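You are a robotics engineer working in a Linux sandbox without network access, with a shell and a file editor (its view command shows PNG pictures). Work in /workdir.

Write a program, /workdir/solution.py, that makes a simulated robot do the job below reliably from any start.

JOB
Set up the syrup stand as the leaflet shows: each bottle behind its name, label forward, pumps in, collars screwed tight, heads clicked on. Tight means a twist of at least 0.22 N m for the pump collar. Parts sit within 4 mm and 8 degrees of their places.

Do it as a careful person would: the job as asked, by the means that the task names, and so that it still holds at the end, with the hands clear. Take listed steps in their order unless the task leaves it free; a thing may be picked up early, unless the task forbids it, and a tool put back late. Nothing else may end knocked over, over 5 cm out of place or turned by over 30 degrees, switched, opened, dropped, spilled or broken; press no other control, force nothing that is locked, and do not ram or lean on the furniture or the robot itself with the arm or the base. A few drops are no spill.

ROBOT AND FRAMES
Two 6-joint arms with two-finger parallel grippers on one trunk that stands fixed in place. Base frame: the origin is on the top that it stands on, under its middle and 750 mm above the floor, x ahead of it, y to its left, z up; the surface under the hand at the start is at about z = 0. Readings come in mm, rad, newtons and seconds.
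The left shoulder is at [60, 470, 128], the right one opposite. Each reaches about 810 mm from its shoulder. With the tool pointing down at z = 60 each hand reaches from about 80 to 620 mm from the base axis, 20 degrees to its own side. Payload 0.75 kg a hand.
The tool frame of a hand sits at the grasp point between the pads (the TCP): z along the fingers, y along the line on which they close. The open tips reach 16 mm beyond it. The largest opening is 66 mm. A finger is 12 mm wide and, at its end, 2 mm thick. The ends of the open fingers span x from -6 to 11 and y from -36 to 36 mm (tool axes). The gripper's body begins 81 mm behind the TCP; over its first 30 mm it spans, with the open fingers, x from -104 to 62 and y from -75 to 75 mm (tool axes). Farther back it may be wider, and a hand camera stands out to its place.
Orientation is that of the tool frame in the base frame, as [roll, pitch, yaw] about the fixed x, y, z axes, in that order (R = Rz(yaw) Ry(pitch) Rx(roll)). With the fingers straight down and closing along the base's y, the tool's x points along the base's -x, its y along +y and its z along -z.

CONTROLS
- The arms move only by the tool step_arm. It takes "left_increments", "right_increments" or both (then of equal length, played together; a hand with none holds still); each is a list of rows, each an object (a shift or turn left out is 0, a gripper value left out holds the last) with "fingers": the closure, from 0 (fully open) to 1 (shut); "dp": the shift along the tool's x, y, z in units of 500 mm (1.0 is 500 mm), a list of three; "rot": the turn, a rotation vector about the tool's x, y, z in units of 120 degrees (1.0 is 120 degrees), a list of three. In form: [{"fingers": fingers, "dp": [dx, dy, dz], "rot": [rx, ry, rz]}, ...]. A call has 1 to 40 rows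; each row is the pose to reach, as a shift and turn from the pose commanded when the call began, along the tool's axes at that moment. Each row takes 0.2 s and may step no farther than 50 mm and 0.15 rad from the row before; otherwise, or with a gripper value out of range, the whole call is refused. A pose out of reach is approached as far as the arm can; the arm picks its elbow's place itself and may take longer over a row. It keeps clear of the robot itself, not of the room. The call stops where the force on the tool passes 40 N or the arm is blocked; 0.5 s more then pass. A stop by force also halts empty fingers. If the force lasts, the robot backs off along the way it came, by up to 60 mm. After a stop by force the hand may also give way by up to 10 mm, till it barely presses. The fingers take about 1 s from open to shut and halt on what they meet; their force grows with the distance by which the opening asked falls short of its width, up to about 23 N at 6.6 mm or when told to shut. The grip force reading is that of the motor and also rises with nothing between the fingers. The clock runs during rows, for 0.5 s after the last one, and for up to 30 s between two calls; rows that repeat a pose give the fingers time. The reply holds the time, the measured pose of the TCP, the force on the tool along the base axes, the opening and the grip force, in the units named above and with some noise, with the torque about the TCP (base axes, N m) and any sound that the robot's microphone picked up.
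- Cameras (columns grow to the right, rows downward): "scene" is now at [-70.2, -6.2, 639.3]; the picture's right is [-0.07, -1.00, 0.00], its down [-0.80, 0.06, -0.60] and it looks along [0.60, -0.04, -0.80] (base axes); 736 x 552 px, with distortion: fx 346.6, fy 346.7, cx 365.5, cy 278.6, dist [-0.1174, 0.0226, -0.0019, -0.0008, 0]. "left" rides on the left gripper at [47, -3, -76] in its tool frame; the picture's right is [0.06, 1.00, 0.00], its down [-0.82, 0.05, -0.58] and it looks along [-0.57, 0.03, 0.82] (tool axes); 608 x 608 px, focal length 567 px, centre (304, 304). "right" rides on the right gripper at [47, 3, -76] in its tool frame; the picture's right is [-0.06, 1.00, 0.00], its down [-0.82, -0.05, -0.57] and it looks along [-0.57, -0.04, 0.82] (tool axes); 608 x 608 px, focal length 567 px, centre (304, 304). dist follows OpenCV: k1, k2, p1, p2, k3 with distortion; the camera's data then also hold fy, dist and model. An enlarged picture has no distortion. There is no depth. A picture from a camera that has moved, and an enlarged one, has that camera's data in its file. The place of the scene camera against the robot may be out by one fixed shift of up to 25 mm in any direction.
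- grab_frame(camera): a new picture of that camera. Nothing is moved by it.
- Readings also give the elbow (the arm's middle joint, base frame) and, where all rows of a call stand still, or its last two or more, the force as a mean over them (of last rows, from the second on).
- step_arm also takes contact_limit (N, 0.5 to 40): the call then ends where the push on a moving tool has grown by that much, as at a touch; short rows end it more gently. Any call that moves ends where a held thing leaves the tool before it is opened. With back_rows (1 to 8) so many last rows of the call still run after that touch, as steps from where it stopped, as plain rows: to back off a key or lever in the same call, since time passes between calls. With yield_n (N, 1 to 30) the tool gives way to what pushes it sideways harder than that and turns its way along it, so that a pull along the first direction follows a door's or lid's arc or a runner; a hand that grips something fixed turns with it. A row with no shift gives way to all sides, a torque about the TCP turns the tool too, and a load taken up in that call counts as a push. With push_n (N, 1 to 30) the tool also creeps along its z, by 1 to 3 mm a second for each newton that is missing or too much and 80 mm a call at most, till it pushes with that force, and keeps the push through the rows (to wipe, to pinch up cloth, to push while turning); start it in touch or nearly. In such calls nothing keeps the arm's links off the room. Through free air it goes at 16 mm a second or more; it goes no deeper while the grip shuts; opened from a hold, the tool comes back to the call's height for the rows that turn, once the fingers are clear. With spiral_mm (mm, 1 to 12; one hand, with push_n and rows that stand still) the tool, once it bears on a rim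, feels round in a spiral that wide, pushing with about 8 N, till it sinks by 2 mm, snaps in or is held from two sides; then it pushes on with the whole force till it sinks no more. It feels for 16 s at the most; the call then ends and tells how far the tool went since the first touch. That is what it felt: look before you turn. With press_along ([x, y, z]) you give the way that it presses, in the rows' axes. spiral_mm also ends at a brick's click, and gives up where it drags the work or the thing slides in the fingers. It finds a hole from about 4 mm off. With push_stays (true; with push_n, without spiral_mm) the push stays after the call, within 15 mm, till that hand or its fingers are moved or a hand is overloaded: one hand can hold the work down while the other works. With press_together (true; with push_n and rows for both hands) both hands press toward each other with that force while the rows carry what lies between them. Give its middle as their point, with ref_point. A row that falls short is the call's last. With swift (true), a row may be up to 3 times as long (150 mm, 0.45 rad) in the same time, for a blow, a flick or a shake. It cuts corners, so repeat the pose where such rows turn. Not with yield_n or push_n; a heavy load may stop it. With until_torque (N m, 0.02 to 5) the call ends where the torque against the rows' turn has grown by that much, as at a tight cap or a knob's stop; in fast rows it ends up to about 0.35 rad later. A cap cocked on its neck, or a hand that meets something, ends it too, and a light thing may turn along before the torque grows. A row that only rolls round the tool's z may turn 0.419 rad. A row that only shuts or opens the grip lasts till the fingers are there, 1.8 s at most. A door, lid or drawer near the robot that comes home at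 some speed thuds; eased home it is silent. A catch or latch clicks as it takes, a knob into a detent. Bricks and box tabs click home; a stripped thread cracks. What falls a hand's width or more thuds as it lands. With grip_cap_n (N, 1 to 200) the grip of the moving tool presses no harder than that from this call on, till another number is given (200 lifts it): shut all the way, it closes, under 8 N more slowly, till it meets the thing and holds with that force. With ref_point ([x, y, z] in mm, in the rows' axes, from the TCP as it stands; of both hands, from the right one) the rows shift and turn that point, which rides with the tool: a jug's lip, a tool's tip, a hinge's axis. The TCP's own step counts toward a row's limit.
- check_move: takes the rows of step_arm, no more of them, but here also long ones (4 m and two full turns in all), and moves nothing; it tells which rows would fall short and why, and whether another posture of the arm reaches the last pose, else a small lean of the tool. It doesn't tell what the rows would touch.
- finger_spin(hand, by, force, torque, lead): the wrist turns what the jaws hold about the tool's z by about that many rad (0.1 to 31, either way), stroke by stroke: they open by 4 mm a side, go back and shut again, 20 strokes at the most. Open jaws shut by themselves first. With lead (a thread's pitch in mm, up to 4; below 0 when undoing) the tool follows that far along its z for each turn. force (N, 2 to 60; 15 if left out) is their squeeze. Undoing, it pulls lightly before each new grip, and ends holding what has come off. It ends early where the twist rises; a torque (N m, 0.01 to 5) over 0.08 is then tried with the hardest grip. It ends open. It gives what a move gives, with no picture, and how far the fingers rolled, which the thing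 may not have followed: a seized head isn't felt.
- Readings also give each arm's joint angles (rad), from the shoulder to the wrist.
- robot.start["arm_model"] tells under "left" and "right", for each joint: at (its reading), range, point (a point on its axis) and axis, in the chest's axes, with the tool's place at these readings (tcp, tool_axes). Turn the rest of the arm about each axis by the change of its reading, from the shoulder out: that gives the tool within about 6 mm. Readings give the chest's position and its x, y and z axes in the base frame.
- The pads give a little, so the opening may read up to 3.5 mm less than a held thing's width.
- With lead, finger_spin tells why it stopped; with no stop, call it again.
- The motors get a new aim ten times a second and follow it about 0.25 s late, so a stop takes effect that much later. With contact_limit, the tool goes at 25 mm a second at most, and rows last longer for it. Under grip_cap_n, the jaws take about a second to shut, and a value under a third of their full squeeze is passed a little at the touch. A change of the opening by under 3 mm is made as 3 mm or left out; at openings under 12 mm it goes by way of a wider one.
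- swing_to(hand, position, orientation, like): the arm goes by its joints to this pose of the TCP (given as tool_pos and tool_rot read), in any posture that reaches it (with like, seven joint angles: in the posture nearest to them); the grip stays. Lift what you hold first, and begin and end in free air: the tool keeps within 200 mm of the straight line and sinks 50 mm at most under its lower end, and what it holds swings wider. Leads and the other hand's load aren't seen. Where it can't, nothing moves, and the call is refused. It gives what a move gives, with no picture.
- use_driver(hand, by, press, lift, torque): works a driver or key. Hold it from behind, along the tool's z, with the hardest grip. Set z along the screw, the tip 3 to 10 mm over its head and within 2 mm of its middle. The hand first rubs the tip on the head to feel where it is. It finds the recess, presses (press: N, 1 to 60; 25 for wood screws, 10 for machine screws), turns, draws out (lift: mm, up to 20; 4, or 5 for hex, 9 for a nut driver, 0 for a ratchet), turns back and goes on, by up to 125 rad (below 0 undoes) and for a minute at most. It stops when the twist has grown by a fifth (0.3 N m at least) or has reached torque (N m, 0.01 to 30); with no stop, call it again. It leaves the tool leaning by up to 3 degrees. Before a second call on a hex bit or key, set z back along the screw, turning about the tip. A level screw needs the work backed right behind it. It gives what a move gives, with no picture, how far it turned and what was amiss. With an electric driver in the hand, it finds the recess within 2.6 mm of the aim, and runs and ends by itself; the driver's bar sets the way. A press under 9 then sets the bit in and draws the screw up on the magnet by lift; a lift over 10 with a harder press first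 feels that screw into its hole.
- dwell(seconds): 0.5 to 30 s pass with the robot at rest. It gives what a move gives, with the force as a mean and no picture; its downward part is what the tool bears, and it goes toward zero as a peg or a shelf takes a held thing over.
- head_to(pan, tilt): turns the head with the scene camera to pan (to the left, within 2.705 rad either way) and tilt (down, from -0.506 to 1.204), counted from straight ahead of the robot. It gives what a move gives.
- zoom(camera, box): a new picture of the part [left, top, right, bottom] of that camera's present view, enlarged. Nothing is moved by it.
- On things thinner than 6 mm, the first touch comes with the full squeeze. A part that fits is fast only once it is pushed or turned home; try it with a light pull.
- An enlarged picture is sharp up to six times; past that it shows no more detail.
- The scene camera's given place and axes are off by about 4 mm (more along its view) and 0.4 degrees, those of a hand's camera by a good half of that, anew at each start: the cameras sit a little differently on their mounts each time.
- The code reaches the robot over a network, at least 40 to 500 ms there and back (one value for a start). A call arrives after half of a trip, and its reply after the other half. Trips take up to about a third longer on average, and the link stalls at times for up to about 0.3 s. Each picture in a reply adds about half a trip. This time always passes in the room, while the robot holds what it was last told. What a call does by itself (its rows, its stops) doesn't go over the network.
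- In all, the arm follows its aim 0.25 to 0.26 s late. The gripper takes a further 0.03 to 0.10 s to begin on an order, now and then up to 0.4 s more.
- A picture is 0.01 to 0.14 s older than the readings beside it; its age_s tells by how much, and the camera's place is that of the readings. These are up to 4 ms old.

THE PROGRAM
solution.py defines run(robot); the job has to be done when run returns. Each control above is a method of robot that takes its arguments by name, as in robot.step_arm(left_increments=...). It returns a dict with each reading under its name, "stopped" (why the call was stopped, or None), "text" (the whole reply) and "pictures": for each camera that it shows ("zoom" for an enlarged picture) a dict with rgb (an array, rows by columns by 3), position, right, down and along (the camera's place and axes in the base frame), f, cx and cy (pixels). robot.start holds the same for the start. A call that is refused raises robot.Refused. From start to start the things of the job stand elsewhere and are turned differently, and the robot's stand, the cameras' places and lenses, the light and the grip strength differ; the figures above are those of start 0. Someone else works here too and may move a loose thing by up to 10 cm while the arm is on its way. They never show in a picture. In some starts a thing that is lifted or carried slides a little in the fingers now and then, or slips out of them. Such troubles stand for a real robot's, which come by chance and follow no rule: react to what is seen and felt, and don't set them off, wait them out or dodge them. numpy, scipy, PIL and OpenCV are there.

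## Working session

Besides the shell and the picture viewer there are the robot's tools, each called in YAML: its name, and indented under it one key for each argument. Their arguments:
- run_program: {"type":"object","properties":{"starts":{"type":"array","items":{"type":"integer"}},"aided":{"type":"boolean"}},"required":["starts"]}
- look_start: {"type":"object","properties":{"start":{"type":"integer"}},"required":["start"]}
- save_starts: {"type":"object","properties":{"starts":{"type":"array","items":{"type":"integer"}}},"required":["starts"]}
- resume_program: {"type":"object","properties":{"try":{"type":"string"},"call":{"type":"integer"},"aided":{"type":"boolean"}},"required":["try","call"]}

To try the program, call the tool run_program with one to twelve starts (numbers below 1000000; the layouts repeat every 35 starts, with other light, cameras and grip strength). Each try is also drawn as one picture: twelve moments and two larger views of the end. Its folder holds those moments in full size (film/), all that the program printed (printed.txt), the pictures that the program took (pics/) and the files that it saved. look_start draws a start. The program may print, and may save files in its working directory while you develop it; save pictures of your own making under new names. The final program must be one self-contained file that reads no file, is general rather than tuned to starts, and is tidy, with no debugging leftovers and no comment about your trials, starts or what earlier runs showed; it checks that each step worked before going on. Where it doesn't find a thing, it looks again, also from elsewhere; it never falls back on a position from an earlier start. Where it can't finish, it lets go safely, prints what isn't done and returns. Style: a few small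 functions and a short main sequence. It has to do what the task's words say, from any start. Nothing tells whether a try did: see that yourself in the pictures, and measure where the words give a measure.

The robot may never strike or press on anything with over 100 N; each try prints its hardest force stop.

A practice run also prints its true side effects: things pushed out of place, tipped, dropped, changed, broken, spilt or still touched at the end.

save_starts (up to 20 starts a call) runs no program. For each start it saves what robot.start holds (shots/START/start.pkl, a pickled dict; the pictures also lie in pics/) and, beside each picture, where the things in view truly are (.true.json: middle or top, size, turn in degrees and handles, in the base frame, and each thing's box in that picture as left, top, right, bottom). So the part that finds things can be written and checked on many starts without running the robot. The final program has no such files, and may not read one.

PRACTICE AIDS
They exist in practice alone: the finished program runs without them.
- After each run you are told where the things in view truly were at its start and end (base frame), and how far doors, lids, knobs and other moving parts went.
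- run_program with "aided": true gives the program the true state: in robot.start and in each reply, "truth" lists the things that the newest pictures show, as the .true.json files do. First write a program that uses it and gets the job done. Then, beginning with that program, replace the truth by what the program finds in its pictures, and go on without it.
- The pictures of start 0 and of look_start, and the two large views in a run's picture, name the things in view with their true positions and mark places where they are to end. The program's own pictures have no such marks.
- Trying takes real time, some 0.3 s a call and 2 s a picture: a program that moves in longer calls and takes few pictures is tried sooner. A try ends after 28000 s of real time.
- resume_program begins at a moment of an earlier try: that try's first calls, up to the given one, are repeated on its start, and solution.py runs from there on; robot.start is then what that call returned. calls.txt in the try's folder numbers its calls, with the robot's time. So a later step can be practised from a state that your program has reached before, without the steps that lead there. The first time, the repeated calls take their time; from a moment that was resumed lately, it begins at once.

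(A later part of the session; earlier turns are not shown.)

```bash
cd /workdir && cat src/e_cell.py
```

```text
# ---------------------------------------------------------------- knowing where things are

FIXED = 0.01  # the spread of what is not to be fitted


class Eyes:
    """What is on the table, in a frame whose heights count from the stand's foot."""

    def __init__(self, robot):
        self.robot, self.arms = robot, [Arm(robot, "left"), Arm(robot, "right")]
        self.things, self.mistaken, self.slots = [], [], [Slot(y) for y in (-85, 0, 85)]
        self.sunk, self.scene, self.stand, self.rack = 0, None, None, None

    def others(self, *skip):
        """Shapes and poses of everything known but `skip`, the robot's own feet included."""
        feet = [(ARM_BASE.shape, arm.base(arm.error) @ upright(*arm.shoulder[:2])) for arm in self.arms]
        return feet + [(MAST.shape, upright())] + [(t.kind.shape, t.pose) for t in self.things if t not in skip]

    def placed(self):
        return [part for slot in self.slots for part in slot.parts]

    def loose(self, kind):
        return [t for t in self.things if t.kind in (kind, kind.fallen) and t not in self.placed()]

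    def missing(self, kind):
        return 3 - sum(t.kind in (kind, kind.fallen) for t in self.things)

    def forget(self, thing):
        """Give up a part that is not where it was thought to be, if it is one that can stray."""
        if thing.kind is HEAD or (thing.kind is not PUMP and thing not in self.placed()):
            for things in (self.things, *(slot.parts for slot in self.slots)):
                things[:] = [t for t in things if t is not thing]
            self.mistaken.append(thing)

    def seat(self, slot, height=0):
        """A pose over a pocket's floor, with x towards the name plate."""
        return self.stand.pose @ upright(0, slot.y, 10 + height, 180)

    def zoom(self, corners):
        """An enlarged scene picture that takes in the given points."""
        uv = self.scene.pixels(apply(inv(self.scene.pose), corners))
        limits = np.r_[uv.min(0).clip(0), np.minimum(uv.max(0), self.scene.rgb.shape[1::-1])]
        view = View(self.robot.zoom(camera="scene", box=[int(x) for x in limits])["pictures"]["zoom"])
        view.pose, view.fingers = raised(view.pose, -self.sunk), self.arms[0].fingers() + self.arms[1].fingers()
        return view

    def overview(self):
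        return self.zoom(box(0, 650, -520, 400, 0, 270))

    def close_up(self, thing):
        points = thing.kind.shape.sparse
        return self.zoom(apply(thing.pose, box(*np.c_[points.min(0) - 22, points.max(0) + 22].ravel())))

    def locate(self, view, thing, sigmas, axes=None):
        """The pose near the thing's own that matches the view best, and its support; a spout is sought all round.

        The sigmas are of shifts and of turns about its grip, along its own axes or the given ones."""
        view.blockers, kind = self.others(thing), thing.kind
        spread = spread_of(sigmas[:5], sigmas[5] if len(kind.yaws) > 1 else FIXED)

        def match(pose):
            pivot = frame(apply(pose, [0, 0, kind.grip]), (pose if axes is None else axes)[:3, :3])
            moved = lambda x: pivot @ nudge(x) @ inv(pivot) @ pose
            x, _, support = fit(kind.shape, view, lambda x: inv(view.pose) @ moved(x), np.zeros(6), spread)
            return moved(x), support

        pose, support = match(thing.pose)
        turn = best_turn(kind.shape, view, pose) if kind is HEAD else 0
        return match(pose @ upright(yaw=turn)) if turn else (pose, support)

    def in_sight(self, view, thing, points):
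        view.blockers = self.others(thing)
        return view.shows(apply(inv(view.pose) @ thing.pose, points)).mean() > 0.7

    def gaps(self, points, *skip):
        """How far each point is from the nearest thing."""
        return np.min([shape.distance(apply(inv(T), points)) for shape, T in self.others(*skip)], 0)

    def find(self, kind, views, count):
        """Add the best matches for things of a kind that stand on the table, `count` at the most."""
        found, top = [], [0, 0, 0.75 * kind.shape.sparse[:, 2].max()]
        for view in views:
            view.blockers, spots = self.others(), grid(*[(*side, kind.step) for side in kind.area], (1,))
            spots = spots[view.shows(apply(inv(view.pose), spots + top))]
            rows = scan(kind.shape, view, spots[self.gaps(spots + top) > kind.width / 3], kind.yaws, kind.step)
            for score, *spot, yaw in rows[np.argsort(-rows[:, 0])][:400]:
                if score < kind.sure - 0.1:
                    break
                view.blockers, thing = self.others(), Thing(kind, upright(*spot, yaw))
                if all(apart(t.pose, thing.pose) > 25 + kind.width for t in found) \
                        and all(apart(t.pose, thing.pose) > 12 for t in self.mistaken if t.kind is kind) \
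                        and view.shows(apply(inv(view.pose), [np.add(spot, top)]))[0]:
                    thing.pose, support = self.locate(view, thing, (kind.step, kind.step, 1.5, FIXED, FIXED, 4))
                    thing.quality = (score + support) / 2 * self.plausible(view, thing)
                    found.append(thing)
                    if thing.quality > kind.sure:
                        self.things.append(thing)
        best = sorted((t for t in found if t in self.things), key=lambda t: -t.quality)[:count]
        self.things = [t for t in self.things if t not in found] + best
        return best

    def find_missing(self, kind, views):
        for sought in (kind, kind.fallen):
            if sought and self.missing(kind):
                self.find(sought, views, self.missing(kind))

    def plausible(self, view, thing):
        """Note a bottle's hue. A fallen one has to lie free and be vivid but not like wood; a collar is golden."""
        if thing.kind is BOTTLE:
            thing.hue = view.tint(thing.pose, box(-20, 20, -20, 20, 101, 101) + box(-23, 23, -18, 18, 99, 99), 0.5)[0]
        if thing.kind is FALLEN:
            top = apply(thing.pose, grid((-60, 30, 6), (-18, 19, 6), (48, 49)))
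            shown = top[view.shows(apply(inv(view.pose), top))]
            thing.hue, saturation = view.tint(frame(), shown, 0.33) if len(shown) > 30 else (0, 0)
            return saturation > 0.5 and not 12 < thing.hue < 33 and self.gaps(top - (0, 0, 24)).min() > 0
        if thing.kind is COLLAR:
            hue, saturation = view.tint(thing.pose, lathe((11, 18), (14, 16), n=12))
            return 28 < hue < 85 and saturation > 0.22
        return True

    def read_plate(self, view, slot):
        """The hue of a slot's name plate; not a number if that is hidden."""
        patch = grid((-42, -41), (slot.y + 23, slot.y + 30), (14, 24))
        return view.tint(self.stand.pose, patch)[0] if self.in_sight(view, self.stand, patch) else np.nan

    def read_faces(self, view, bottle):
        """Note for each face that shows whether it has the label's rows: band, pale strip, name, pale field."""
        pose, support = self.locate(view, bottle, (3, 3, 1.5, FIXED, FIXED, 3))
        for yaw in range(0, 360, 90):
            eye = apply(inv(pose @ upright(yaw=yaw)), view.pose[:3, 3]) - (25, 0, 60)
            points = apply(upright(yaw=yaw), [(25, y, z + dz) for z in (82, 77, 70, 52) for dz in range(-4, 5)
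                                              for y in range(-14, 15)])
            if support > BOTTLE.least and eye[0] > 0.2 * norm(eye) and self.in_sight(view, bottle, points):
                colours = view.colours(pose, points).reshape(4, 9, -1, 3).mean(2)
                band, strip, name, paper = np.log(colours.min(2) + 0.04)
                pale = np.minimum(strip, paper)
                bottle.faces[yaw] = np.minimum(pale - name, (pale - band) / 3).max() > 0.1

    def find_furniture(self):
        """Find the stand, which sets the heights, the rack with its pumps, and the leaflet."""
        self.robot.head_to(pan=0, tilt=1.05)
        self.scene = View(self.robot.grab_frame(camera="scene")["pictures"]["scene"])
        whole = self.overview()
        if not self.find(STAND, [whole], 1):
            raise Trouble("the stand is not to be seen")
        self.stand = self.things[-1]
        pose, _ = self.locate(self.close_up(self.stand), self.stand, (5, 5, 12, FIXED, FIXED, 1))
        self.sunk = pose[2, 3]
        self.stand.pose = raised(pose, -self.sunk)
        for view in (whole, self.scene):
            view.pose = raised(view.pose, -self.sunk)
        self.find(LEAFLET, [whole], 1)
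        if not self.find(RACK, [whole], 1):
            raise Trouble("the rack is not to be seen")
        self.rack = self.things[-1]
        self.things += [Thing(PUMP, self.rack.pose @ upright(0, y, 124)) for y in (-55, 0, 55)]

    def track(self, carrier):
        """Follow the stand or the rack, with what it carries, if it has been shifted; tells whether it has."""
        load = self.placed() if carrier is self.stand else [t for t in self.loose(PUMP) if t.pose[2, 3] < 130]
        pose, support = self.locate(self.close_up(carrier), carrier, (4, 4, FIXED, FIXED, FIXED, 1.5))
        if support < 0.55:
            known, self.things = self.things, [t for t in self.things if t not in (carrier, *load)]
            found = self.find(carrier.kind, [self.overview()], 1)
            self.things, pose = known, (*found, carrier)[0].pose
        shift = pose @ inv(carrier.pose)
        if max(apart(shift @ end, end) for end in (carrier.pose @ upright(y=y) for y in (-85, 85))) < 2:
            return False
        for thing in (carrier, *load):
            thing.pose = shift @ thing.pose
        return True

    def find_parts(self):
        """Forget the loose parts that have gone from their places and look for all that are missing."""
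        views = [self.zoom(box(*TABLE[0], *side, 0, 140)) for side in ((-70, TABLE[1][1]), (TABLE[1][0], -40))]
        for kind in (BOTTLE, COLLAR, HEAD):
            for thing in self.loose(kind):
                supports = [self.locate(view, thing, (2, 2, 2, FIXED, FIXED, 2))[1] for view in views
                            if thing.pose[2, 3] < 20 and self.in_sight(view, thing, thing.kind.shape.sparse)]
                if max(supports, default=1) < 0.62:
                    self.things.remove(thing)
        for kind in (BOTTLE, COLLAR, HEAD):
            self.find_missing(kind, views)


# ---------------------------------------------------------------- planning moves

CRUISE, HOVER, BLOCKED = 215, 45, 1e4  # the hand's least height under way; its distance for a last look; a cost
YAWS = np.arange(0, 360, 15)


def grasps(kind):
    """Tool poses in a part's frame, by tilt and yaw: as the fingers come, as they hold, and a penalty.

    Fingers that come at a head askew push its spout aside as they shut."""
    tilts, yaws, skew = np.array([0, 10, -10, 20, -20, 30, -30, 45]), YAWS, 0 * YAWS
    if kind is FALLEN:
        tilts, yaws, skew = np.array([30, -30, 45, -45, 60, -60]), np.array([0, 180]), np.zeros(2)
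    if kind is HEAD:
        skew = np.tile(np.arange(-60, 61, 10), 2)
        yaws = skew + np.repeat([0, 180], 13)
    come, hold = (np.array([[hand_pose([0, 0, kind.grip], yaw, tilt) @ upright(z=-8 - abs(tilt) / 15) for yaw in row]
                            for tilt in tilts]) for row in (yaws, yaws - skew + skew.clip(-40, 40)))
    return come, hold, 0.8 * np.abs(tilts)[:, None] + np.maximum(np.abs(skew) - 25, 0)


class Cell(Eyes):
    """The two arms among the things."""

    def cost(self, arm, poses, opening, skip=(), loaded=False, margin=22, least_gap=-2, least_room=0.04):
        """A penalty for each tool pose that comes near a thing, the table or the end of the arm's reach."""
        balls = hand_balls(opening)
        if loaded:
            balls = np.vstack([balls, np.pad(apply(arm.held, arm.load.kind.shape.sparse), ((0, 0), (0, 1)))])
        P = apply(poses, balls[:, :3])
        gaps = np.minimum(self.gaps(P, arm.load, *skip), np.where(balls[:, 3] > 15, P[..., 2], np.inf))
        gap = (gaps - balls[:, 3]).min(1)
        room = arm.room(poses)
        return (np.maximum(margin - gap, 0) ** 3 / 80 + np.square(np.maximum(0.35 - room, 0)) * 500
                + BLOCKED * ((gap < least_gap) | (room < least_room)))

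    def site_cost(self, arm, kind, site, G):
        """The penalty for taking or leaving a part at `site` with each of the grasps G."""
        T = (site @ G).reshape(-1, 4, 4)
        own = [t for t in self.things if t.kind.grip and apart(t.pose, site) < 15]
        back = T @ upright(z=-HOVER)
        poses = (T, (T + back) / 2, back, raised(T, 30), raised(T, kind.stages[0]), at_least(back, 120),
                 at_least(back, 165), at_least(back, CRUISE))
        return np.max([self.cost(arm, P, kind.opening, own) for P in poses], 0).reshape(G.shape[:-2])

    def plan(self, thing, start, goal):
        """Cost, arm and grasp (as the fingers come, as they hold) for one hand to bring a part from start to goal."""
        options, (come, hold, penalty) = [], grasps(thing.kind)
        tilts = np.degrees(np.arccos(-hold[..., 2, 2].clip(-1, 1)))
        if thing.kind is HEAD and goal[2, 3] > 0:  # it is held and seen best from above
            penalty += np.square(tilts) / 20
        for arm in self.arms:
            if max(apart(site, frame(arm.shoulder)) for site in (start, goal)) < 750:
                leave = self.site_cost(arm, thing.kind, goal, hold)
                if len(thing.kind.yaws) == 1:
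                    leave = leave.min(1, keepdims=True)
                else:  # a long roll of the wrist is awkward, the more so with the hand tilted
                    rolls = [arm.joints((site @ hold).reshape(-1, 4, 4))[:, 5] for site in (start, goal)]
                    leave += np.square(np.subtract(*rolls)).reshape(leave.shape) * (0.5 + tilts / 15)
                total = self.site_cost(arm, thing.kind, start, come) + leave + penalty
                for other, grasp in thing.tried:
                    total += 120 * (other is arm) * np.exp(-np.square(come - grasp)[..., :3, :3].sum((2, 3)) / 0.4)
                best = np.unravel_index(total.argmin(), total.shape)
                options.append((total[best], arm, come[best], hold[best]))
        return min(options, key=lambda option: option[0], default=(2 * BLOCKED, None, None, None))

    def free_sites(self, thing, *near):
        """Some poses in which a part could stand free on the table, near the given ones."""
        spots = grid((130, 431, 20), (-160, 161, 20), (10, 11))
        spots = spots[self.gaps(spots, thing) > 55]
        spots = sorted(spots, key=lambda p: max(norm(p - site[:3, 3]) for site in near))[:9:2]
        yaws = range(0, 360, 30) if thing.kind is FALLEN else (180, 270, 90)[:len(thing.kind.yaws)]
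        return [upright(x, y, 0, yaw) for x, y, _ in spots for yaw in yaws]

    def halfway(self, thing, goal):
        """Cost and pose of the best free place on the table for taking a part anew."""
        sites = self.free_sites(thing, thing.pose, goal)
        costs = [self.plan(thing, thing.pose, site)[0] + self.plan(thing, site, goal)[0] for site in sites]
        return (min(costs), sites[np.argmin(costs)]) if sites else (BLOCKED, None)

    def route(self, arm, T):
        """The best path to T: up, across and down; if need be by way of one more point, and turning only there."""
        start, best = arm.tool(), (BLOCKED, None)
        floor = max(start[2, 3], T[2, 3]) if arm.load else CRUISE
        shifts = sorted(grid((-180, 181, 45), (-180, 181, 45)), key=norm)
        direct = arm.line([start, T])
        for on_the_spot, shift, z in product((0, 1), shifts, floor + np.array([0, 15, 45, 90, 150])):
            detour = (norm(shift) + z - floor) / 3 + 40 * on_the_spot
            if detour < best[0]:
                via = upright(*shift) @ direct[len(direct) // 2]
                turning = [frame(via[:3, 3], end[:3, :3]) for end in (start, T)]
                vias = turning if on_the_spot else [via] if shift.any() else []
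                path = arm.line([start, *at_least(np.array([start, *vias, T]), z), T])
                rising, sinking = ((apart(path, end) < 0.1) & (path[:, 2, 3] < z - 0.1) for end in (start, T))
                cost = self.cost(arm, path, arm.opening, loaded=bool(arm.load),
                                 least_gap=np.where(sinking, -6, 7), least_room=-0.11)
                total = np.where(rising, np.minimum(cost, 200), cost).sum() + detour
                best = min(best, (total, path), key=lambda option: option[0])
        if best[1] is None:
            raise Trouble(f"there is no free way for the {arm.name} hand")
        return best[1]

    def park(self, *arms):
        for arm in arms or self.arms:
            T = hand_pose([320, np.sign(arm.shoulder[1]) * 480, 280], 0)
            if apart(arm.tool(), T) > 30 or arm.tool()[2, 3] < 250:
                arm.follow(self.route(arm, T))

    def travel(self, arm, T):
        self.park(*[other for other in self.arms if other is not arm])
        if arm.follow(self.route(arm, T))["stopped"] or norm((arm.tool() - T)[:3, 3]) > 20:
            raise Trouble(f"the {arm.name} hand was stopped on its way")
        arm.friction = np.clip(arm.bears, arm.friction, 9)

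    def observe(self, point, yaw=None, tilt=0, arms=None):
        """Look at a point with a hand's camera, as nearly towards `yaw` as can be; None if no arm gets there."""
        options, turns = [], grid((-90, 91, 15), (-30, 46, 15))
        for arm in arms or self.arms:
            ahead = arm.bearing(frame(point)) if yaw is None else yaw
            poses = arm.aimed(np.array([hand_pose([0, 0, CRUISE], ahead + turn, lean) for turn, lean in turns]), point)
            cost = self.cost(arm, poses, 66, margin=30) + 0.5 * np.abs(turns - (0, tilt)).sum(1)
            if yaw is None:
                rays = point + np.linspace(0, 0.6, 20)[:, None, None] * ((poses @ arm.mount)[:, :3, 3] - point)
                cost += 200 * (self.gaps(rays).min(0) < 5)
            options.append((cost.min(), arm, poses[cost.argmin()]))
        cost, arm, T = min(options, key=lambda option: option[0])
        if cost < BLOCKED:
            self.travel(arm, T)
            return arm.look()

    def calibrate(self, arm):
        """Learn how far the arm's readings are off from views of the stand, the best match first."""
        def match(view, q):
            view.blockers = self.others(self.stand)
            return fit(STAND.shape, view, lambda error: inv(arm.camera(q, error)) @ self.stand.pose,
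                       arm.error, arm.spread + spread_of([0.03] * 6, [0] * 12))

        side, views = np.sign(arm.shoulder[1]), []
        for turn, tilt, along in ((0, 0, 40), (65, 0, 0), (20, 15, 60), (-45, 30, 40), (-25, -15, 0), (-110, 0, 60)):
            point = apply(self.stand.pose, [0, side * along, 20])
            if view := self.observe(point, arm.bearing(self.stand.pose) + side * turn, tilt, [arm]):
                views.append((view, arm.q))
        for used in range(max(len(views), 3)):
            matches = [match(*view) for view in views]
            supports = [support for _, _, support in matches]
            if max(supports, default=0) > 0.6:
                arm.error, arm.spread, _ = matches[np.argmax(supports)]
                del views[np.argmax(supports)]
            elif used < 3:
                raise Trouble(f"the {arm.name} hand's camera does not make out the stand")

    def survey(self):
        self.park()
        self.track(self.stand)
        if self.loose(PUMP):
            self.track(self.rack)
        self.find_parts()

    def comb(self, kind):
        """Look for missing parts with the hands' cameras, first where the scene camera does not see."""
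        spots = grid(*[(*side, 20) for side in kind.area], (10, 11))
        spots, self.scene.blockers = spots[self.gaps(spots) > 15], self.others()
        worth = np.where(self.scene.shows(apply(inv(self.scene.pose), spots)), 1.0, 10)
        worth /= 200 + norm(spots - (self.stand if kind is BOTTLE else self.rack).pose[:3, 3], axis=1)
        near = norm(spots[:, None] - spots, axis=2) < 60
        while self.missing(kind) and worth.any():
            best = np.argmax((near @ worth) * (worth > 0))
            worth[near[best]] = 0
            if view := self.observe(spots[best]):
                self.find_missing(kind, [view])
                worth[view.shows(apply(inv(view.pose), spots[:, None] + box(-15, 15, -15, 15, 0, 0))).all(1)] = 0

    def seek(self, kind):
        """The loose parts of a kind."""
        if self.missing(kind) and kind is not PUMP:
            self.comb(kind)
        if not self.loose(kind):
            self.mistaken = []
            raise Trouble(f"no {kind.name} is to be found")
        return self.loose(kind)
```

```bash
cd /workdir && cat src/b_shapes.py src/d_arm.py; cat tmp/reach.py tmp/x_topple.py tmp/x_bottles.py; cat dev/st.py
```

```text
# ---------------------------------------------------------------- shapes

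def box(x0, x1, y0, y1, z0, z1):
    return [(x, y, z) for x in (x0, x1) for y in (y0, y1) for z in (z0, z1)]


def lathe(*profile, n=36):
    a = np.arange(n) * 2 * np.pi / n
    return np.vstack([np.c_[r * np.cos(a), r * np.sin(a), np.full(n, z)] for r, z in profile])


class Shape:
    """A union of convex pieces, with sample points along their edges.

    `lines` are seen but hide nothing; `blanks` are solid but show no edges."""

    def __init__(self, *pieces, lines=(), blanks=(), step=3.0):
        self.planes = [np.unique(ConvexHull(pts).equations.round(4), axis=0) for pts in (*pieces, *blanks)]
        rows = []
        for pts in map(np.array, (*pieces, *lines)):
            hull = ConvexHull(pts)
            for i, others in enumerate(hull.neighbors):
                for j in others[others > i]:
                    n1, n2 = hull.equations[[i, j], :3]
                    if n1 @ n2 < 0.99999:
                        a, b = pts[np.intersect1d(hull.simplices[i], hull.simplices[j])]
                        size = norm(b - a)
                        n = max(1, round(size / step))
                        rows += [np.r_[a + (b - a) * (k + 0.5) / n, (b - a) / size, n1, n2, size / n / step]
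                                 for k in range(n)]
        self.points, self.along, self.n1, self.n2, weight = np.split(np.array(rows), [3, 6, 9, 12], axis=1)
        self.weight = weight[:, 0]
        self.crease = (self.n1 * self.n2).sum(1) < 0.94
        self.sparse = self.points[np.unique(self.points // 14, axis=0, return_index=True)[1]]

    def hides(self, P, eye):
        """Which of the points are hidden from `eye` by this shape."""
        hidden = np.zeros(len(P), bool)
        for planes in self.planes:
            start, rate = P @ planes[:, :3].T + planes[:, 3] + 0.15, (eye - P) @ planes[:, :3].T
            t = -start / np.where(np.abs(rate) < 1e-9, 1e-9, rate)
            enter, leave = np.where(rate <= -1e-9, t, 0).max(1), np.where(rate > -1e-9, t, 1).min(1)
            hidden |= np.maximum(enter, 0) < np.minimum(leave, 1)
        return hidden

    def outline(self, eye):
        """Indices of the edge points that show from `eye`."""
        front1, front2 = (((eye - self.points) * n).sum(1) > 0 for n in (self.n1, self.n2))
        i = np.flatnonzero((front1 != front2) | (front1 & self.crease))
        return i[~self.hides(self.points[i], eye)]

    def distance(self, P, far=70):
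        """Lower bound of the distance from each point to the shape."""
        d = np.full(P.shape[:-1], float(far))
        near = ((P > self.sparse.min(0) - far) & (P < self.sparse.max(0) + far)).all(-1)
        d[near] = np.min([(P[near] @ planes[:, :3].T + planes[:, 3]).max(-1) for planes in self.planes], axis=0)
        return d


def bar(x0, x1, y0, y1):
    return box(x0, x1, y0, y1, 10, 31) + box(x0 + 2, x1 - 2, y0 + 2, y1 - 2, 31, 34)


def ring(r, z):
    return lathe((r, z), (0, z - 0.05))


def pipe(a, b):
    turn = Rotation.align_vectors([np.subtract(b, a)], [[0, 0, 1]])[0].as_matrix()
    return apply(frame(a, turn), lathe((3.1, 0), (3.1, norm(np.subtract(b, a))), n=20))


def rounded(corners, r):
    ball = lathe(*[(r * np.cos(a), r * np.sin(a)) for a in np.linspace(-1.5, 1.5, 11)], n=20)
    return np.vstack([ball + corner for corner in corners])


def bottle(T=np.eye(4)):
    body, neck, *lines = (apply(T, points) for points in (
        rounded(box(-19.8, 19.8, -19.8, 19.8, 5, 100.5), 4.5), lathe((13.4, 105), (13.4, 132.6), n=12),
        ring(13.4, 132.8), ring(9.3, 132.8), ring(20.7, 105.5),
        box(-24.4, 24.4, -24.4, 24.4, 100, 100) + [(0, 0, 99.9)]))
    return Shape(body, blanks=[neck], lines=lines)


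def finger(side):
    return [(x * wide, side * y, z) for z, wide, ys in ((18, 7.5, (0, 2)), (-4, 14, (0, 9)), (-56, 29, (6, 31)))
            for x in (-1, 1) for y in ys]


def hand_balls(opening):
    """The hand as balls (x, y, z, radius) in the tool's frame."""
    taper = (13, 4, 2, 3), (2, 6, 4.5, 4.5), (-14, 9, 8.5, 7), (-34, 12, 13.5, 9.5), (-58, 14, 19, 13)
    fingers = [(x * wide, y * (opening / 2 + out), z, r) for x in (-1, 1) for y in (-1, 1) for z, wide, out, r in taper]
    rail = [(x, y, -88, 20) for x in (-12, 12) for y in (-58, -20, 20, 58)]
    body = [(48, 0, -84, 18), (-85, 0, -110, 34), (-50, 0, -120, 25), (0, 0, -135, 40), (0, 0, -185, 40)]
    return np.array(fingers + rail + body)


# ---------------------------------------------------------------- the things of the job

TABLE = (20, 520), (-500, 370)    # where things are looked for
NEAR_RACK = (20, 520), (-500, 220)
TOPPLED = nudge([-70, 0, 24.4, 0, 90, 0])  # how a fallen bottle lies over the spot under its grip


@dataclass(eq=False)
class Kind:
    name: str
    shape: Shape
    yaws: range = range(1)  # the turns about the upright that look different
    step: float = 3         # how finely pictures are searched for it
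    sure: float = 0.62      # the least match that counts as found
    least: float = 0.45     # the least match that bears this out from close by
    area: tuple = TABLE
    grip: float = 0         # the height at which it is gripped
    width: float = 0        # the opening that is read there
    opening: float = 0      # the opening with which the fingers go round it
    seat: float = 0         # its height over the pocket's floor when it has been put on
    stages: tuple = ()      # the two heights over that at which it is lined up by eye
    slack: float = 12       # how far short of its seat it may stop and yet slide home when let go
    fallen: "Kind" = None   # the same part, lying on its side


@dataclass(eq=False)
class Thing:
    kind: Kind
    pose: np.ndarray
    quality: float = 1      # how well it matched the picture it was found in
    hue: float = 0
    faces: dict = field(default_factory=dict)  # of a bottle: whether each face seen has the label
    tried: list = field(default_factory=list)  # the arms and grasps with which moving it has failed


@dataclass(eq=False)
class Slot:
    y: float
    parts: list = field(default_factory=list)
    done: int = 0


STAND = Kind("stand", Shape(bar(26, 42, -128, 128), bar(-42, -26, -128, 128), *[
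    bar(-26, 26, a, b) for a, b in ((-128, -111), (-59, -26), (26, 59), (111, 128))], step=4), range(-21, 22, 3), 6)
RACK = Kind("rack", Shape(box(-20, 20, -85, 85, 110, 124), box(-20, 20, -85, -75, 0, 110),
                          box(-20, 20, 75, 85, 0, 110), step=5), range(-20, 21, 5), 6)
LEAFLET = Kind("leaflet", Shape(box(-96, 96, -210, 210, 0, 0) + box(38, 38, -210, 210, 265, 265), step=12),
               range(-20, 21, 4), 10, area=((400, 700), (-330, 330)))
FALLEN = Kind("fallen bottle", bottle(TOPPLED), range(0, 360, 10), 4, sure=0.65,
              grip=24.4, width=49, opening=66, stages=(45, 40))
BOTTLE = Kind("bottle", bottle(), range(0, 90, 10), 4, sure=0.69,
              grip=121, width=26, opening=48, stages=(45, 40), fallen=FALLEN)
PUMP = Kind("pump", Shape(lathe((13, 0), (13, 2)), lathe((6.5, 2), (6.5, 22), (5.5, 24)),
                          lathe((4, 24), (4, 33), (3, 34)), lathe((8, 0), (8, -30), (4, -40)),
                          lathe((3, -40), (3, -115), (1.5, -118)), step=2),
            grip=16, width=12, opening=34, seat=132, stages=(140, 136))
COLLAR = Kind("collar", Shape(lathe((17, 0), (17, 15), (12.5, 17.6), (7.2, 19)), step=2),
              sure=0.73, least=0.58, area=NEAR_RACK,
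              grip=12, width=33, opening=52, seat=128, stages=(72, 32), slack=20)
HEAD = Kind("head", Shape(lathe((11.4, 0), (11.4, 11.5)), lathe((11.4, 11.5), (13, 18.8), (12.1, 20)),
                          pipe((10, 0, 14.7), (39.3, 0, 15.5)), pipe((38.3, 0, 15.8), (44, 0, 8.7)), step=2),
            range(0, 360, 10), sure=0.73, least=0.58, area=NEAR_RACK,
            grip=12.5, width=23, opening=56, seat=161, stages=(40, 13), slack=2.8)
ARM_BASE = Kind("arm base", Shape(apply(upright(yaw=22.5), lathe((110, 0), (110, 10), n=8)),
                                  lathe((104, 0), (104, 130), n=12), step=20))
MAST = Kind("mast", Shape(lathe((55, 0), (55, 15), n=12),
                          box(-25, 25, -25, 25, 0, 0) + box(-100, -45, -25, 25, 400, 400), step=20))
FALLEN_NECK = Shape(apply(TOPPLED, lathe((13.6, 112), (13.6, 132.6))), lines=[apply(TOPPLED, ring(9.3, 132.8))],
                    blanks=[apply(TOPPLED, box(-24.4, 24.4, -24.4, 24.4, 1, 104.5))], step=2)
FINGERS = {side: Shape(finger(side)) for side in (-1, 1)}

TIGHT, CLICKED = 121.5, 156  # heights over the pocket's floor of a screwed-down collar and a clicked-on head


# ---------------------------------------------------------------- arms

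UPPER_ARM, ELBOW_OFFSET, FOREARM, WRIST = 305.94, 0.1974, 300.0, 199.7
JOINT_RANGE = np.array([[-3.0, -1.75, -1.0, -2.9, 0.25, -2.95], [3.0, 1.18, 3.05, 2.9, 2.15, 2.95]])
SAG, DEAD_BAND = np.array([0, 15, 6, 0, 1, 0]) / 1000, np.array([2.5, 10, 6, 2, 2, 2]) / 1000


class Arm:
    """One arm, moved in true poses: its readings are corrected by `error`, which is found by eye."""

    def __init__(self, robot, name):
        self.robot, self.name = robot, name
        self.shoulder = np.add(robot.start["arm_model"][name]["point"][1], robot.start["chest position"])
        # joint offsets, camera mount, arm base
        self.error = np.zeros(18)
        self.spread = spread_of([1.5, 1, 1, 4, 2, 1.5], [2] * 3, [0.3] * 3, [12, 12, 3], [0.3] * 3)
        self.way = np.zeros(6)  # the direction in which each joint last went
        self.friction = 5.0     # the most that `bears` has read in free air
        self.load = self.held = None    # the part in the hand and its pose there
        self.origin = self.goal = None  # where that was taken and where it is to go
        self.read(robot.start)
        self.mount = inv(self.forward(self.q)) @ View(robot.start["pictures"][name]).pose

    def forward(self, q):
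        """Tool poses as read, for joint angles."""
        waist, upper, fore = q[..., 0], q[..., 1] + ELBOW_OFFSET, q[..., 1] + q[..., 2]
        out, up = (UPPER_ARM * f(upper) + FOREARM * f(fore) for f in (np.sin, np.cos))
        wrist = self.shoulder + np.stack([out * np.cos(waist), out * np.sin(waist), up], -1)
        turn = Rotation.from_euler("ZY", np.stack([waist, fore], -1)) * Rotation.from_euler("ZYZ", q[..., 3:])
        return frame(wrist, turn.as_matrix()) @ upright(z=WRIST)

    def inverse(self, T):
        """Joint angles for tool poses as read."""
        x, y, z = (T[..., :3, 3] - WRIST * T[..., :3, 2] - self.shoulder).T
        cosine = (x * x + y * y + z * z - UPPER_ARM ** 2 - FOREARM ** 2) / (2 * UPPER_ARM * FOREARM)
        waist, bend = np.arctan2(y, x), np.arccos(np.clip(cosine, -1, 1))
        upper = np.arctan2(np.hypot(x, y), z) - np.arctan2(FOREARM * np.sin(bend), UPPER_ARM + FOREARM * np.cos(bend))
        forearm = Rotation.from_euler("ZY", np.stack([waist, upper + bend], -1))
        wrist = (forearm.inv() * Rotation.from_matrix(T[..., :3, :3])).as_euler("ZYZ")
        return np.concatenate([np.stack([waist, upper - ELBOW_OFFSET, bend + ELBOW_OFFSET], -1), wrist], -1)

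    def base(self, error):
        return frame(self.shoulder) @ nudge(error[12:]) @ frame(-self.shoulder)

    def tool(self):
        return self.base(self.error) @ self.forward(self.q + np.radians(self.error[:6]))

    def camera(self, q, error):
        return self.base(error) @ self.forward(q + np.radians(error[:6])) @ self.mount @ nudge(error[6:12])

    def joints(self, T):
        """Joint readings at which the tool truly is at T."""
        return self.inverse(inv(self.base(self.error)) @ T) - np.radians(self.error[:6])

    def room(self, T):
        """How far the joints are from their ends (rad), and the wrist from the end of its reach (170 mm)."""
        q = self.joints(T)
        reach = (UPPER_ARM + FOREARM) * np.cos((q[..., 2] - ELBOW_OFFSET) / 2)
        return np.minimum(np.minimum(q - JOINT_RANGE[0], JOINT_RANGE[1] - q).min(-1), (600 - reach) / 170)

    def aimed(self, T, point, up=0):
        """Tool poses, shifted level till the camera sees a point that many degrees above the picture's middle."""
        camera = T @ self.mount @ nudge([0, 0, 0, up, 0, 0])
        eye, ray = camera[..., :3, 3], camera[..., :3, 2]
        return frame(point - eye - ray * (point[2] - eye[..., 2:]) / ray[..., 2:]) @ T

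    def bearing(self, T):
        """The direction from the shoulder to a pose."""
        return np.degrees(np.arctan2(*(T[:3, 3] - self.shoulder)[1::-1]))

    def line(self, poses, step=30):
        """Poses, one a row, on straight lines through the given ones, easing in and out."""
        marks = []
        for T in poses:
            yaw, *lean = Rotation.from_matrix((T @ DOWN)[:3, :3]).as_euler("ZYX", degrees=True)
            marks.append(np.r_[T[:3, 3], self.bearing(T) + wrap(yaw - self.bearing(T)), lean])
        rows = []
        for a, b in zip(marks, marks[1:]):
            size = max(norm((b - a)[:3]) / step, np.abs(b - a)[3:].sum() / 5.5)
            n = int(size + min(size, 2)) + 1
            speed = np.minimum(np.minimum(np.arange(n), np.arange(n)[::-1]) + 1, 3)
            rows += list(a + np.outer(speed.cumsum() / speed.sum(), b - a))
        rows = np.array(rows)
        return frame(rows[:, :3], Rotation.from_euler("ZYX", rows[:, 3:], degrees=True).as_matrix()) @ DOWN

    def read(self, reply):
        value = lambda key: np.array(reply[f"{self.name}_{key}"], float)
        self.q = self.inverse(frame(value("tool_pos"), Rotation.from_euler("xyz", value("tool_rot")).as_matrix()))
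        self.opening, self.twist = float(value("opening")), -value("moment") @ self.tool()[:3, 2]
        # the upward force on the tool, taken from the shoulder's torque, which friction blurs least
        (*out, up), (*level, vertical) = self.tool()[:3, 3] - self.shoulder, value("ft_force")
        self.bears = vertical - up * np.dot(level, out) / np.dot(out, out)
        return reply

    def rows(self, path):
        """Rows that lead through true poses; a joint that turns round is led across its dead band."""
        way, mark = self.way, self.q
        aims = [mark - SAG + way * DEAD_BAND]
        for q in self.joints(path):
            moved = np.abs(q - mark) > 0.002
            way, mark = np.where(moved, np.sign(q - mark), way), np.where(moved, q, mark)
            aims.append(q - SAG + way * DEAD_BAND)
        aims = self.forward(np.array(aims))
        return [{"dp": (D[:3, 3] / 500).tolist(), "rot": (rotvec(D) / np.radians(120)).tolist()}
                for D in inv(aims[0]) @ aims[1:]], way

    def play(self, rows, **options):
        return self.read(self.robot.step_arm(**{self.name + "_increments": rows}, **options))

    def follow(self, path, **options):
        if self.room(path).min() < -0.15:
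            raise Trouble(f"the {self.name} arm cannot reach")
        for part in np.array_split(path, len(path) // 39 + 1):
            rows, self.way = self.rows(part)
            reply = self.play(rows + rows[-1:], **options)
            if reply["stopped"]:
                break
        return reply

    def move(self, T, step=30, **options):
        return self.follow(self.line([self.tool(), T], step), **options)

    def settle(self, T):
        """Correct the tool's pose till the readings say that it is at T."""
        for _ in range(3):
            if max(norm((T - self.tool())[:3, 3] * [1, 1, 0.6]), 60 * norm(rotvec(inv(T) @ self.tool()))) > 1.3:
                self.move(T, 10)

    def creep(self, T, step, force=2.5):
        """Go on to T in short moves till the tool bears `force` or something snaps; tells whether it did snap."""
        way, miss = (T - self.tool())[:3, 3], 0
        for left in np.linspace(1, 0, int(norm(way) / step) + 2)[1:]:
            aim = frame(-left * way) @ T
            reply = self.move(aim + 0.35 * miss, 10)
            miss, snapped = self.tool() - aim, "snap" in reply["text"]
            if snapped or reply["stopped"] or self.bears > self.friction + force:
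                break
        if self.bears > self.friction + 1:
            self.move(frame(way / norm(way) * (self.friction - self.bears) / 2.5) @ self.tool(), 10)
        return snapped

    def grip(self, opening, **options):
        """Set the fingers' opening; 0 shuts them on what is between."""
        return self.play([{"fingers": float(np.clip(1 - opening / 66, 0, 1))}] * 2, **options)

    def roll(self, by, **options):
        """Turn the hand about its own axis (rad)."""
        n = int(abs(by) / 0.4) + 1
        return self.play([{"rot": [0, 0, np.degrees(by) * (k + 1) / n / 120]} for k in range(n)], **options)

    def holds(self, kind):
        return abs(self.opening - kind.width) < 4

    def fingers(self):
        return [(shape, self.tool() @ upright(y=side * self.opening / 2)) for side, shape in FINGERS.items()]

    def look(self):
        view = View(self.robot.grab_frame(camera=self.name)["pictures"][self.name])
        self.q = self.inverse(view.pose @ inv(self.mount))
        view.pose, view.fingers = self.camera(self.q, self.error), self.fingers()
        if self.load:
            self.load.pose = self.tool() @ self.held
        return view
exec(open('dev/st.py').read())
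c=state('runs/036_start201/state0115.pkl'); c.things=[t for t in c.things if not (t.kind is BOTTLE and t.pose[2,3]<5)]
b=Thing(FALLEN,upright()); c.things.append(b)
come,hold,pen=grasps(FALLEN); ok=np.array([[0,1],[1,0]]*3,bool)
for p in ((285,205),(150,150),(380,60),(150,0),(380,-100),(330,280),(150,-120)):
    row=[]
    for yaw in range(0,360,30):
        b.pose=upright(*p,0,yaw)
        row.append(min(c.site_cost(arm,FALLEN,b.pose,come)[ok].min() for arm in c.arms))
    print('start',p,np.minimum(row,9999).round().astype(int))
b.pose=upright(500,500)
for p in ((285,205),(150,150),(380,60),(150,0),(330,140)):
  for arm in c.arms:
    print('goal',p,arm.name,np.minimum([c.site_cost(arm,FALLEN,upright(*p,0,yaw)@inv(TOPPLED),hold)[ok] for yaw in range(0,360,30)],9999).min(0).round().astype(int))
b.pose=upright(283,205,0,118)
for arm in c.arms:
    T=b.pose@come[ok]; print(arm.name,c.site_cost(arm,FALLEN,b.pose,come)[ok],arm.room(T)); print(arm.joints(T))

def _dump(c,view,tag):
    _N[0]+=1
    pickle.dump(dict(png=cv2.imencode('.png',view.rgb)[1],f=view.f,centre=view.centre,cam=view.pose,fingers=[T for _,T in view.fingers],blockers=[(next((k.name for k in _KINDS if k.shape is s),None),T) for s,T in c.others()],truth=_ROBOT[0].truth,off=_OFF[0],tag=tag),open('f%03d.pkl'%_N[0],'wb'))
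def topple(c,b,rng):
    """dev: lay a bottle down somewhere"""
    for _ in range(200):
        p=np.array([rng.uniform(130,420),rng.uniform(-150,260),0]); yaw=rng.uniform(0,360); site=upright(*p,yaw)
        if c.gaps(apply(site,[(x,0,15) for x in range(0,150,20)]),b).min()<42: continue
        if c.plan(b,b.pose,site)[0]<90: break
    arm=pick(c,b,site)
    T=site@upright(22,0,14)@nudge([0,0,0,0,30,0])@upright(-22,0,0)
    c.travel(arm,raised(site,45)@inv(arm.held)); arm.move(raised(T,15)@inv(arm.held),15); arm.move(T@inv(arm.held),15)
    arm.load=None; arm.grip(66); c.robot.dwell(seconds=1.5); c.things.remove(b)
    arm.move(raised(arm.tool(),110),15); c.park(); return site
def _data(c,rng):
    for b in c.loose(BOTTLE):
        try: site=topple(c,b,rng)
        except Trouble as e: log('topple failed',e); recover(c); continue
        for side in ((-70, TABLE[1][1]), (TABLE[1][0], -40)): _dump(c,c.zoom(box(*TABLE[0], *side, 0, 140)),'half')
        tr=min((t for t in c.robot.truth if t['name'].endswith(' syrup') and 'centre' in t),key=lambda t:norm(t['centre']-apply(site,[90,0,25]))); log('TRUE',tr)
        p=tr['centre']+_OFF[0]; _dump(c,c.zoom(p+box(-90,90,-90,90,-25,45)),'close')
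        for yaw in (None,yaw_of(site),yaw_of(site)+180):
            if view:=c.observe(p,yaw): _dump(c,view,'hand')
        c.park()
        c.things.append(Thing(FALLEN,upright(*p[:2],0,yaw_of(site))))
def work(c): _data(c,np.random.default_rng(int(abs(c.sunk)*1e4)))

def _save(r,st,c,kind,views,count):
    if kind is FALLEN:
        for view in views:
            _N[0]+=1
            pickle.dump(dict(png=cv2.imencode('.png',view.rgb)[1],f=view.f,centre=view.centre,cam=view.pose,fingers=[T for _,T in view.fingers],blockers=[(next((k.name for k in _KINDS if k.shape is s),None),T) for s,T in c.others(*r)],truth=_ROBOT[0].truth,off=_OFF[0],found=[(t.pose,t.quality) for t in r]),open('f%03d.pkl'%_N[0],'wb'))
_wrap(Eyes,'find',_save)
for _k in list(STEPS)[1:]: del STEPS[_k]
def _go(c):
    c.survey(); work(c); c.park()
import glob,pickle,sys,time,types
exec(''.join(open(f).read() for f in sorted(glob.glob('src/*.py'))))
np.set_printoptions(suppress=True,precision=1,linewidth=200)
KINDS={k.name:k for k in (FALLEN,STAND,RACK,LEAFLET,BOTTLE,PUMP,COLLAR,HEAD,ARM_BASE,MAST)}
def state(f):
    S=pickle.load(open(f,'rb')); c=Cell.__new__(Cell); c.arms=[]
    for name,v in zip(('left','right'),S['arms']):
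        a=Arm.__new__(Arm); a.name=name; a.shoulder,a.error,a.spread,a.way,a.mount,a.friction=v; a.load=a.held=a.origin=a.goal=None; a.opening=66
        a.q=a.joints(hand_pose([320,np.sign(a.shoulder[1])*480,280],0)); c.arms.append(a)
    c.things=[Thing(KINDS[t[0]],*t[1:]) for t in S['things']]
    c.slots=[Slot(y,[c.things[i] for i in p],d) for y,h,p,d in S['slots']]; c.sunk=S['sunk']; c.stand=c.things[S['stand']]; c.rack=c.things[S['rack']]; c.mistaken=[]
    return c
def gaps(c,arm,poses):
    balls=hand_balls(arm.opening); out=[]
    for B in (balls,np.pad(apply(arm.held, arm.load.kind.shape.sparse), ((0, 0), (0, 1)))) if arm.load else (balls,):
        out.append((c.gaps(apply(poses,B[:,:3]),arm.load)-B[:,3]).min(1))
    return np.array(out).T
```

```bash
cd /workdir && cat src/a_geom.py src/c_fit.py; cat build.sh; cat dev/resume.py
```

```text
from collections import Counter
from contextlib import suppress
from dataclasses import dataclass, field
from itertools import product

import cv2
import numpy as np
from numpy.linalg import inv, norm
from scipy.optimize import linear_sum_assignment
from scipy.spatial import ConvexHull
from scipy.spatial.transform import Rotation


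class Trouble(Exception):
    """A step did not work out."""


# ---------------------------------------------------------------- frames (mm, degrees)

def frame(p=(0, 0, 0), R=np.eye(3)):
    T = np.zeros(np.broadcast_shapes(np.shape(p)[:-1], R.shape[:-2]) + (4, 4))
    T[..., :3, :3], T[..., :3, 3], T[..., 3, 3] = R, p, 1
    return T


def nudge(x):
    """Frame from a shift and a rotation vector."""
    return frame(x[:3], cv2.Rodrigues(np.radians(x[3:6]))[0])


def upright(x=0, y=0, z=0, yaw=0):
    return nudge([x, y, z, 0, 0, yaw])


def raised(T, dz):
    return upright(z=dz) @ T


def at_least(T, z):
    """The poses, raised to height z where they are lower."""
    return frame(np.maximum(T[..., :3, 3], [-np.inf, -np.inf, z]), T[..., :3, :3])


def apart(A, B):
    """Distance between two poses, seen from above."""
    return norm((A - B)[..., :2, 3], axis=-1)


def grid(*ranges):
    return np.array(list(product(*[np.arange(*r) for r in ranges])), float)


def apply(T, P):
    return (np.asarray(P) @ T[..., :3, :3].swapaxes(-1, -2)) + (T[:3, 3] if T.ndim == 2 else T[:, None, :3, 3])


def rotvec(T):
    return Rotation.from_matrix(T[..., :3, :3]).as_rotvec()


def yaw_of(T):
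    return np.degrees(np.arctan2(T[1, 0], T[0, 0]))


def lean_of(T):
    return np.degrees(np.arccos(np.clip(T[2, 2], -1, 1)))


def wrap(angle):
    return (angle + 180) % 360 - 180


def spread_of(*sigmas):
    return np.diag(np.square(np.hstack(sigmas).astype(float)))


DOWN = nudge([0, 0, 0, 0, 180, 0])


def hand_pose(p, yaw, tilt=0):
    """Tool pose whose camera looks towards `yaw`, with the fingers tilted that way by `tilt`."""
    return upright(*p, yaw) @ nudge([0, 0, 0, 0, -tilt, 0]) @ DOWN


# ---------------------------------------------------------------- fitting shapes to pictures

def sample(image, uv):
    return cv2.remap(image, np.float32(uv), None, cv2.INTER_LINEAR)


class View:
    """An undistorted picture with its camera and its edge maps."""

    def __init__(self, picture):
        self.rgb, self.f = picture["rgb"], picture["f"]
        self.centre = np.array([picture["cx"], picture["cy"]]) - 0.5
        axes = np.array([picture["right"], picture["down"], picture["along"]]).T
        self.pose = frame(picture["position"], Rotation.from_matrix(axes).as_matrix())
        level = np.log(cv2.GaussianBlur(np.float32(self.rgb), (0, 0), 0.8) + 15)
        self.gx, self.gy = cv2.Sobel(level, -1, 1, 0) / 8, cv2.Sobel(level, -1, 0, 1) / 8
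        self.fingers, self.blockers, self.maps = [], [], {}

    def pixels(self, Q):
        """Pixels of points given in the camera's frame."""
        return Q[..., :2] / np.maximum(Q[..., 2:], 1) * self.f + self.centre

    def shows(self, Q):
        """Which points, given in the camera's frame, are in the picture and not hidden."""
        uv = self.pixels(Q)
        ok = (uv > 3).all(-1) & (uv < np.array(self.rgb.shape[1::-1]) - 4).all(-1) & (Q[..., 2] > 20)
        for shape, T in self.fingers + self.blockers:
            M = inv(T) @ self.pose
            ok[ok] = ~shape.hides(apply(M, Q[ok]), M[:3, 3])
        return ok

    def colours(self, T, P):
        """Colours (0..1) at the points P of a thing that stands at T."""
        return sample(self.rgb, self.pixels(apply(inv(self.pose) @ T, P))[None])[0] / np.float32(255)

    def tint(self, T, P, share=1.0):
        """Hue and saturation of the most vivid `share` of those points; the rest may be glare."""
        colours = sorted(self.colours(T, P), key=lambda rgb: rgb.min() / (rgb.max() + 0.01))[:round(share * len(P))]
        return cv2.cvtColor(np.median(colours, 0)[None, None], cv2.COLOR_RGB2HSV)[0, 0, :2]

    def edges(self, blur):
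        """Edge strength (0..255) for eight directions, widened by `blur` pixels."""
        if blur not in self.maps:
            if blur:
                disc = cv2.getStructuringElement(cv2.MORPH_ELLIPSE, (blur | 1, blur | 1))
                maps = [cv2.GaussianBlur(cv2.dilate(m, disc), (0, 0), 0.6 * blur) for m in self.edges(0)]
            else:
                g = [np.sqrt(np.square(self.gx * np.cos(a) + self.gy * np.sin(a)).mean(2))
                     for a in np.arange(8) * np.pi / 8]
                maps = [255 - 255 / (1 + np.square(np.maximum(g[k] - g[k - 4], 0) / 0.02)) for k in range(8)]
            self.maps[blur] = np.uint8(maps)
            self.maps[blur][:, [0, -1]] = self.maps[blur][:, :, [0, -1]] = 0
        return self.maps[blur]

    def edge_at(self, blur, u, v, normal):
        maps = self.edges(blur)
        way = np.round(np.arctan2(normal[..., 1], normal[..., 0]) * 8 / np.pi).astype(int) % 8
        return maps[way, (v + 0.5).astype(int).clip(0, maps.shape[1] - 1),
                    (u + 0.5).astype(int).clip(0, maps.shape[2] - 1)] / np.float32(255)

    def outline(self, shape, M):
        """Indices of the edge points that show of a shape that stands at M in the camera's frame."""
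        i = shape.outline(inv(M)[:3, 3])
        return i[self.shows(apply(M, shape.points[i]))]

    def trace(self, shape, M, i):
        """Pixels and normals of some edge points of a shape that stands at M in the camera's frame."""
        uv = self.pixels(apply(M, shape.points[i]))
        t = self.pixels(apply(M, shape.points[i] + shape.along[i])) - uv
        return uv, t[:, ::-1] * [1, -1] / (norm(t, axis=1, keepdims=True) + 1e-9)

    def evidence(self, shape, T, chance):
        """By how much more than by `chance` the outline of a shape that stands at T lies on edges."""
        M = inv(self.pose) @ T
        i = self.outline(shape, M)
        uv, normal = self.trace(shape, M, i)
        return shape.weight[i] @ (self.edge_at(3, *uv.T, normal) - chance)


def linearise(shape, view, to_camera, x, root):
    """The outline's pixels, their normals, their change with the whitened unknowns, and their weights."""
    M = to_camera(x)
    i = view.outline(shape, M)
    uv, normal = view.trace(shape, M, i)
    moved = [view.pixels(apply(to_camera(x + 1e-3 * column), shape.points[i])) for column in root.T]
    return uv, normal, (np.stack(moved, -1) - uv[..., None]) * 1e3, shape.weight[i]


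def search(view, uv, normal, J, weight, z0, blurs, size=1500):
    """Coarse-to-fine random search for the step that lays the outline on edges."""
    rng, n = np.random.default_rng(0), len(z0)
    tries = np.vstack([np.zeros(n), 1.2 * rng.normal(size=(3 * size, n)) - z0])
    motion = np.einsum("nia,nib->ab", J, J) / len(J)
    for blur in blurs:
        u, v = (uv[:, k, None] + J[:, k] @ tries.T for k in (0, 1))
        score = weight @ view.edge_at(blur, u, v, normal[:, None]) / weight.sum() - 0.004 * np.square(tries + z0).sum(1)
        best = tries[np.argsort(-score)[:size // 15]]
        jitter = np.linalg.cholesky(inv(4 * np.eye(n) + motion * min(n, 6) / max(blur, 1) ** 2))
        tries = np.vstack([best, np.repeat(best, 14, 0) + rng.normal(size=(14 * len(best), n)) @ jitter.T])
    return best[0]


def snap(view, uv, normal, J, weight, z0, reach):
    """Robust least-squares step onto the nearest edges; also its information and the outline's support."""
    s = np.linspace(-reach, reach, 33)
    at = uv[:, None] + s[:, None] * normal[:, None]
    g = np.square(sample(view.gx, at) * normal[:, None, :1] + sample(view.gy, at) * normal[:, None, 1:]).mean(2)
    strength = ((g > np.roll(g, 1, 1)) & (g >= np.roll(g, -1, 1)) & (np.abs(s) < reach)) * g / (g + 0.015 ** 2)
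    j = (strength * np.exp(-2 * (s / reach) ** 2)).argmax(1)
    found, A, z = weight * strength[np.arange(len(j)), j], np.einsum("ni,nia->na", normal, J), np.zeros(len(z0))
    for _ in range(6):
        miss = s[j] - A @ z
        w = found / (1 + (4 * miss / reach) ** 2) / 1.5 ** 2
        info = A.T @ (A * w[:, None]) + np.eye(len(z))
        z = np.linalg.solve(info, A.T @ (w * s[j]) - z0)
    return z, info, found[np.abs(miss) < 0.6 * reach].sum() / weight.sum()


def fit(shape, view, to_camera, x0, spread):
    """Unknowns near x0 for which `to_camera(x)` lays the shape on the view; their spread; the support (0..1)."""
    root, z, rough = np.linalg.cholesky(spread), np.zeros(len(x0)), ((9, 9, 5, 5), (3, 3, 0, 0))
    for stage in (*rough, 4, 3, 2.5, 2):
        outline = linearise(shape, view, to_camera, x0 + root @ z, root)
        if outline[3].sum() < 10:
            return x0, spread, 0.0
        if stage in rough:
            z += search(view, *outline, z, stage)
        else:
            step, info, support = snap(view, *outline, z, stage)
            z += step
    return x0 + root @ z, root @ inv(info) @ root.T, support


def best_turn(shape, view, pose):
    """The turn about its own axis that lays the most of a shape's outline on edges; small turns are favoured."""
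    return max(range(-180, 180, 6),
               key=lambda yaw: view.evidence(shape, pose @ upright(yaw=yaw), 0.5) - min(0.12 * abs(yaw), 7))


def scan(shape, view, spots, yaws, step):
    """Rows (score, x, y, z, yaw) that tell how well the shape, stood on each spot, lies on the view's edges."""
    rows, to_camera, tiles = [np.zeros((0, 5))], inv(view.pose), spots // (25 * step)
    for tile in np.unique(tiles, axis=0):
        here = spots[(tiles == tile).all(1)]
        middle = here.mean(0)
        shifts = np.float32((here - middle) @ view.pose[:3, :3])
        blur, scores = int(np.clip(step * view.f / apply(to_camera, middle)[2], 3, 15)) | 1, []
        for yaw in yaws:
            M = to_camera @ upright(*middle, yaw)
            i = shape.outline(inv(M)[:3, 3])
            u, v = view.pixels(np.float32(apply(M, shape.points[i])) + shifts[:, None]).T
            scores.append(np.average(view.edge_at(blur, u, v, view.trace(shape, M, i)[1][:, None]), 0, shape.weight[i]))
        rows.append(np.c_[np.max(scores, 0), here, np.take(yaws, np.argmax(scores, 0))])
    return np.vstack(rows)
#!/bin/bash
cd /workdir
if [ "$1" = final ]; then cat src/*.py > solution.py; else cat src/*.py dev/rec.py dev/trace.py > solution.py; fi
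python3 -m py_compile solution.py && wc -l solution.py
"""usage: resume.py runs/xxx call  -> builds solution.py that goes on from that call"""
import sys,base64,glob
s=''.join(open(f).read() for f in sorted(glob.glob('src/*.py'))+['dev/rec.py','dev/trace.py'])
b=base64.b64encode(open('%s/state%04d.pkl'%(sys.argv[1],int(sys.argv[2])),'rb').read()).decode()
s+='''
import base64,types
def _run(robot):
    S=pickle.loads(base64.b64decode(%r)); robot.n=%d
    c=Cell.__new__(Cell); c.robot=robot; c.arms=[]; r=robot.dwell(seconds=0.5)
    for name,v in zip(('left','right'),S['arms']):
        a=Arm.__new__(Arm); a.robot,a.name=robot,name; a.shoulder,a.error,a.spread,a.way,a.mount,a.friction=v; a.load=a.held=a.origin=a.goal=None; a.read(r); c.arms.append(a)
    K={k.name:k for k in _KINDS}; c.things=[Thing(K[t[0]],*t[1:]) for t in S['things']]
    c.slots=[Slot(y,[c.things[i] for i in p],d) for y,h,p,d in S['slots']]; c.sunk=S['sunk']; c.stand=c.things[S['stand']]; c.rack=c.things[S['rack']]; c.mistaken=[]; _OFF[0]=S['off']
    v=View.__new__(View); v.f,v.centre,v.pose,sh=S['scene']; v.rgb=np.zeros(sh,np.uint8); c.scene=v
    _go(c)
def _go(c):
    work(c); c.park()
'''%(b,int(sys.argv[2]))
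if len(sys.argv)>3: s+=open(sys.argv[3]).read()
open('solution.py','w').write(s)
```

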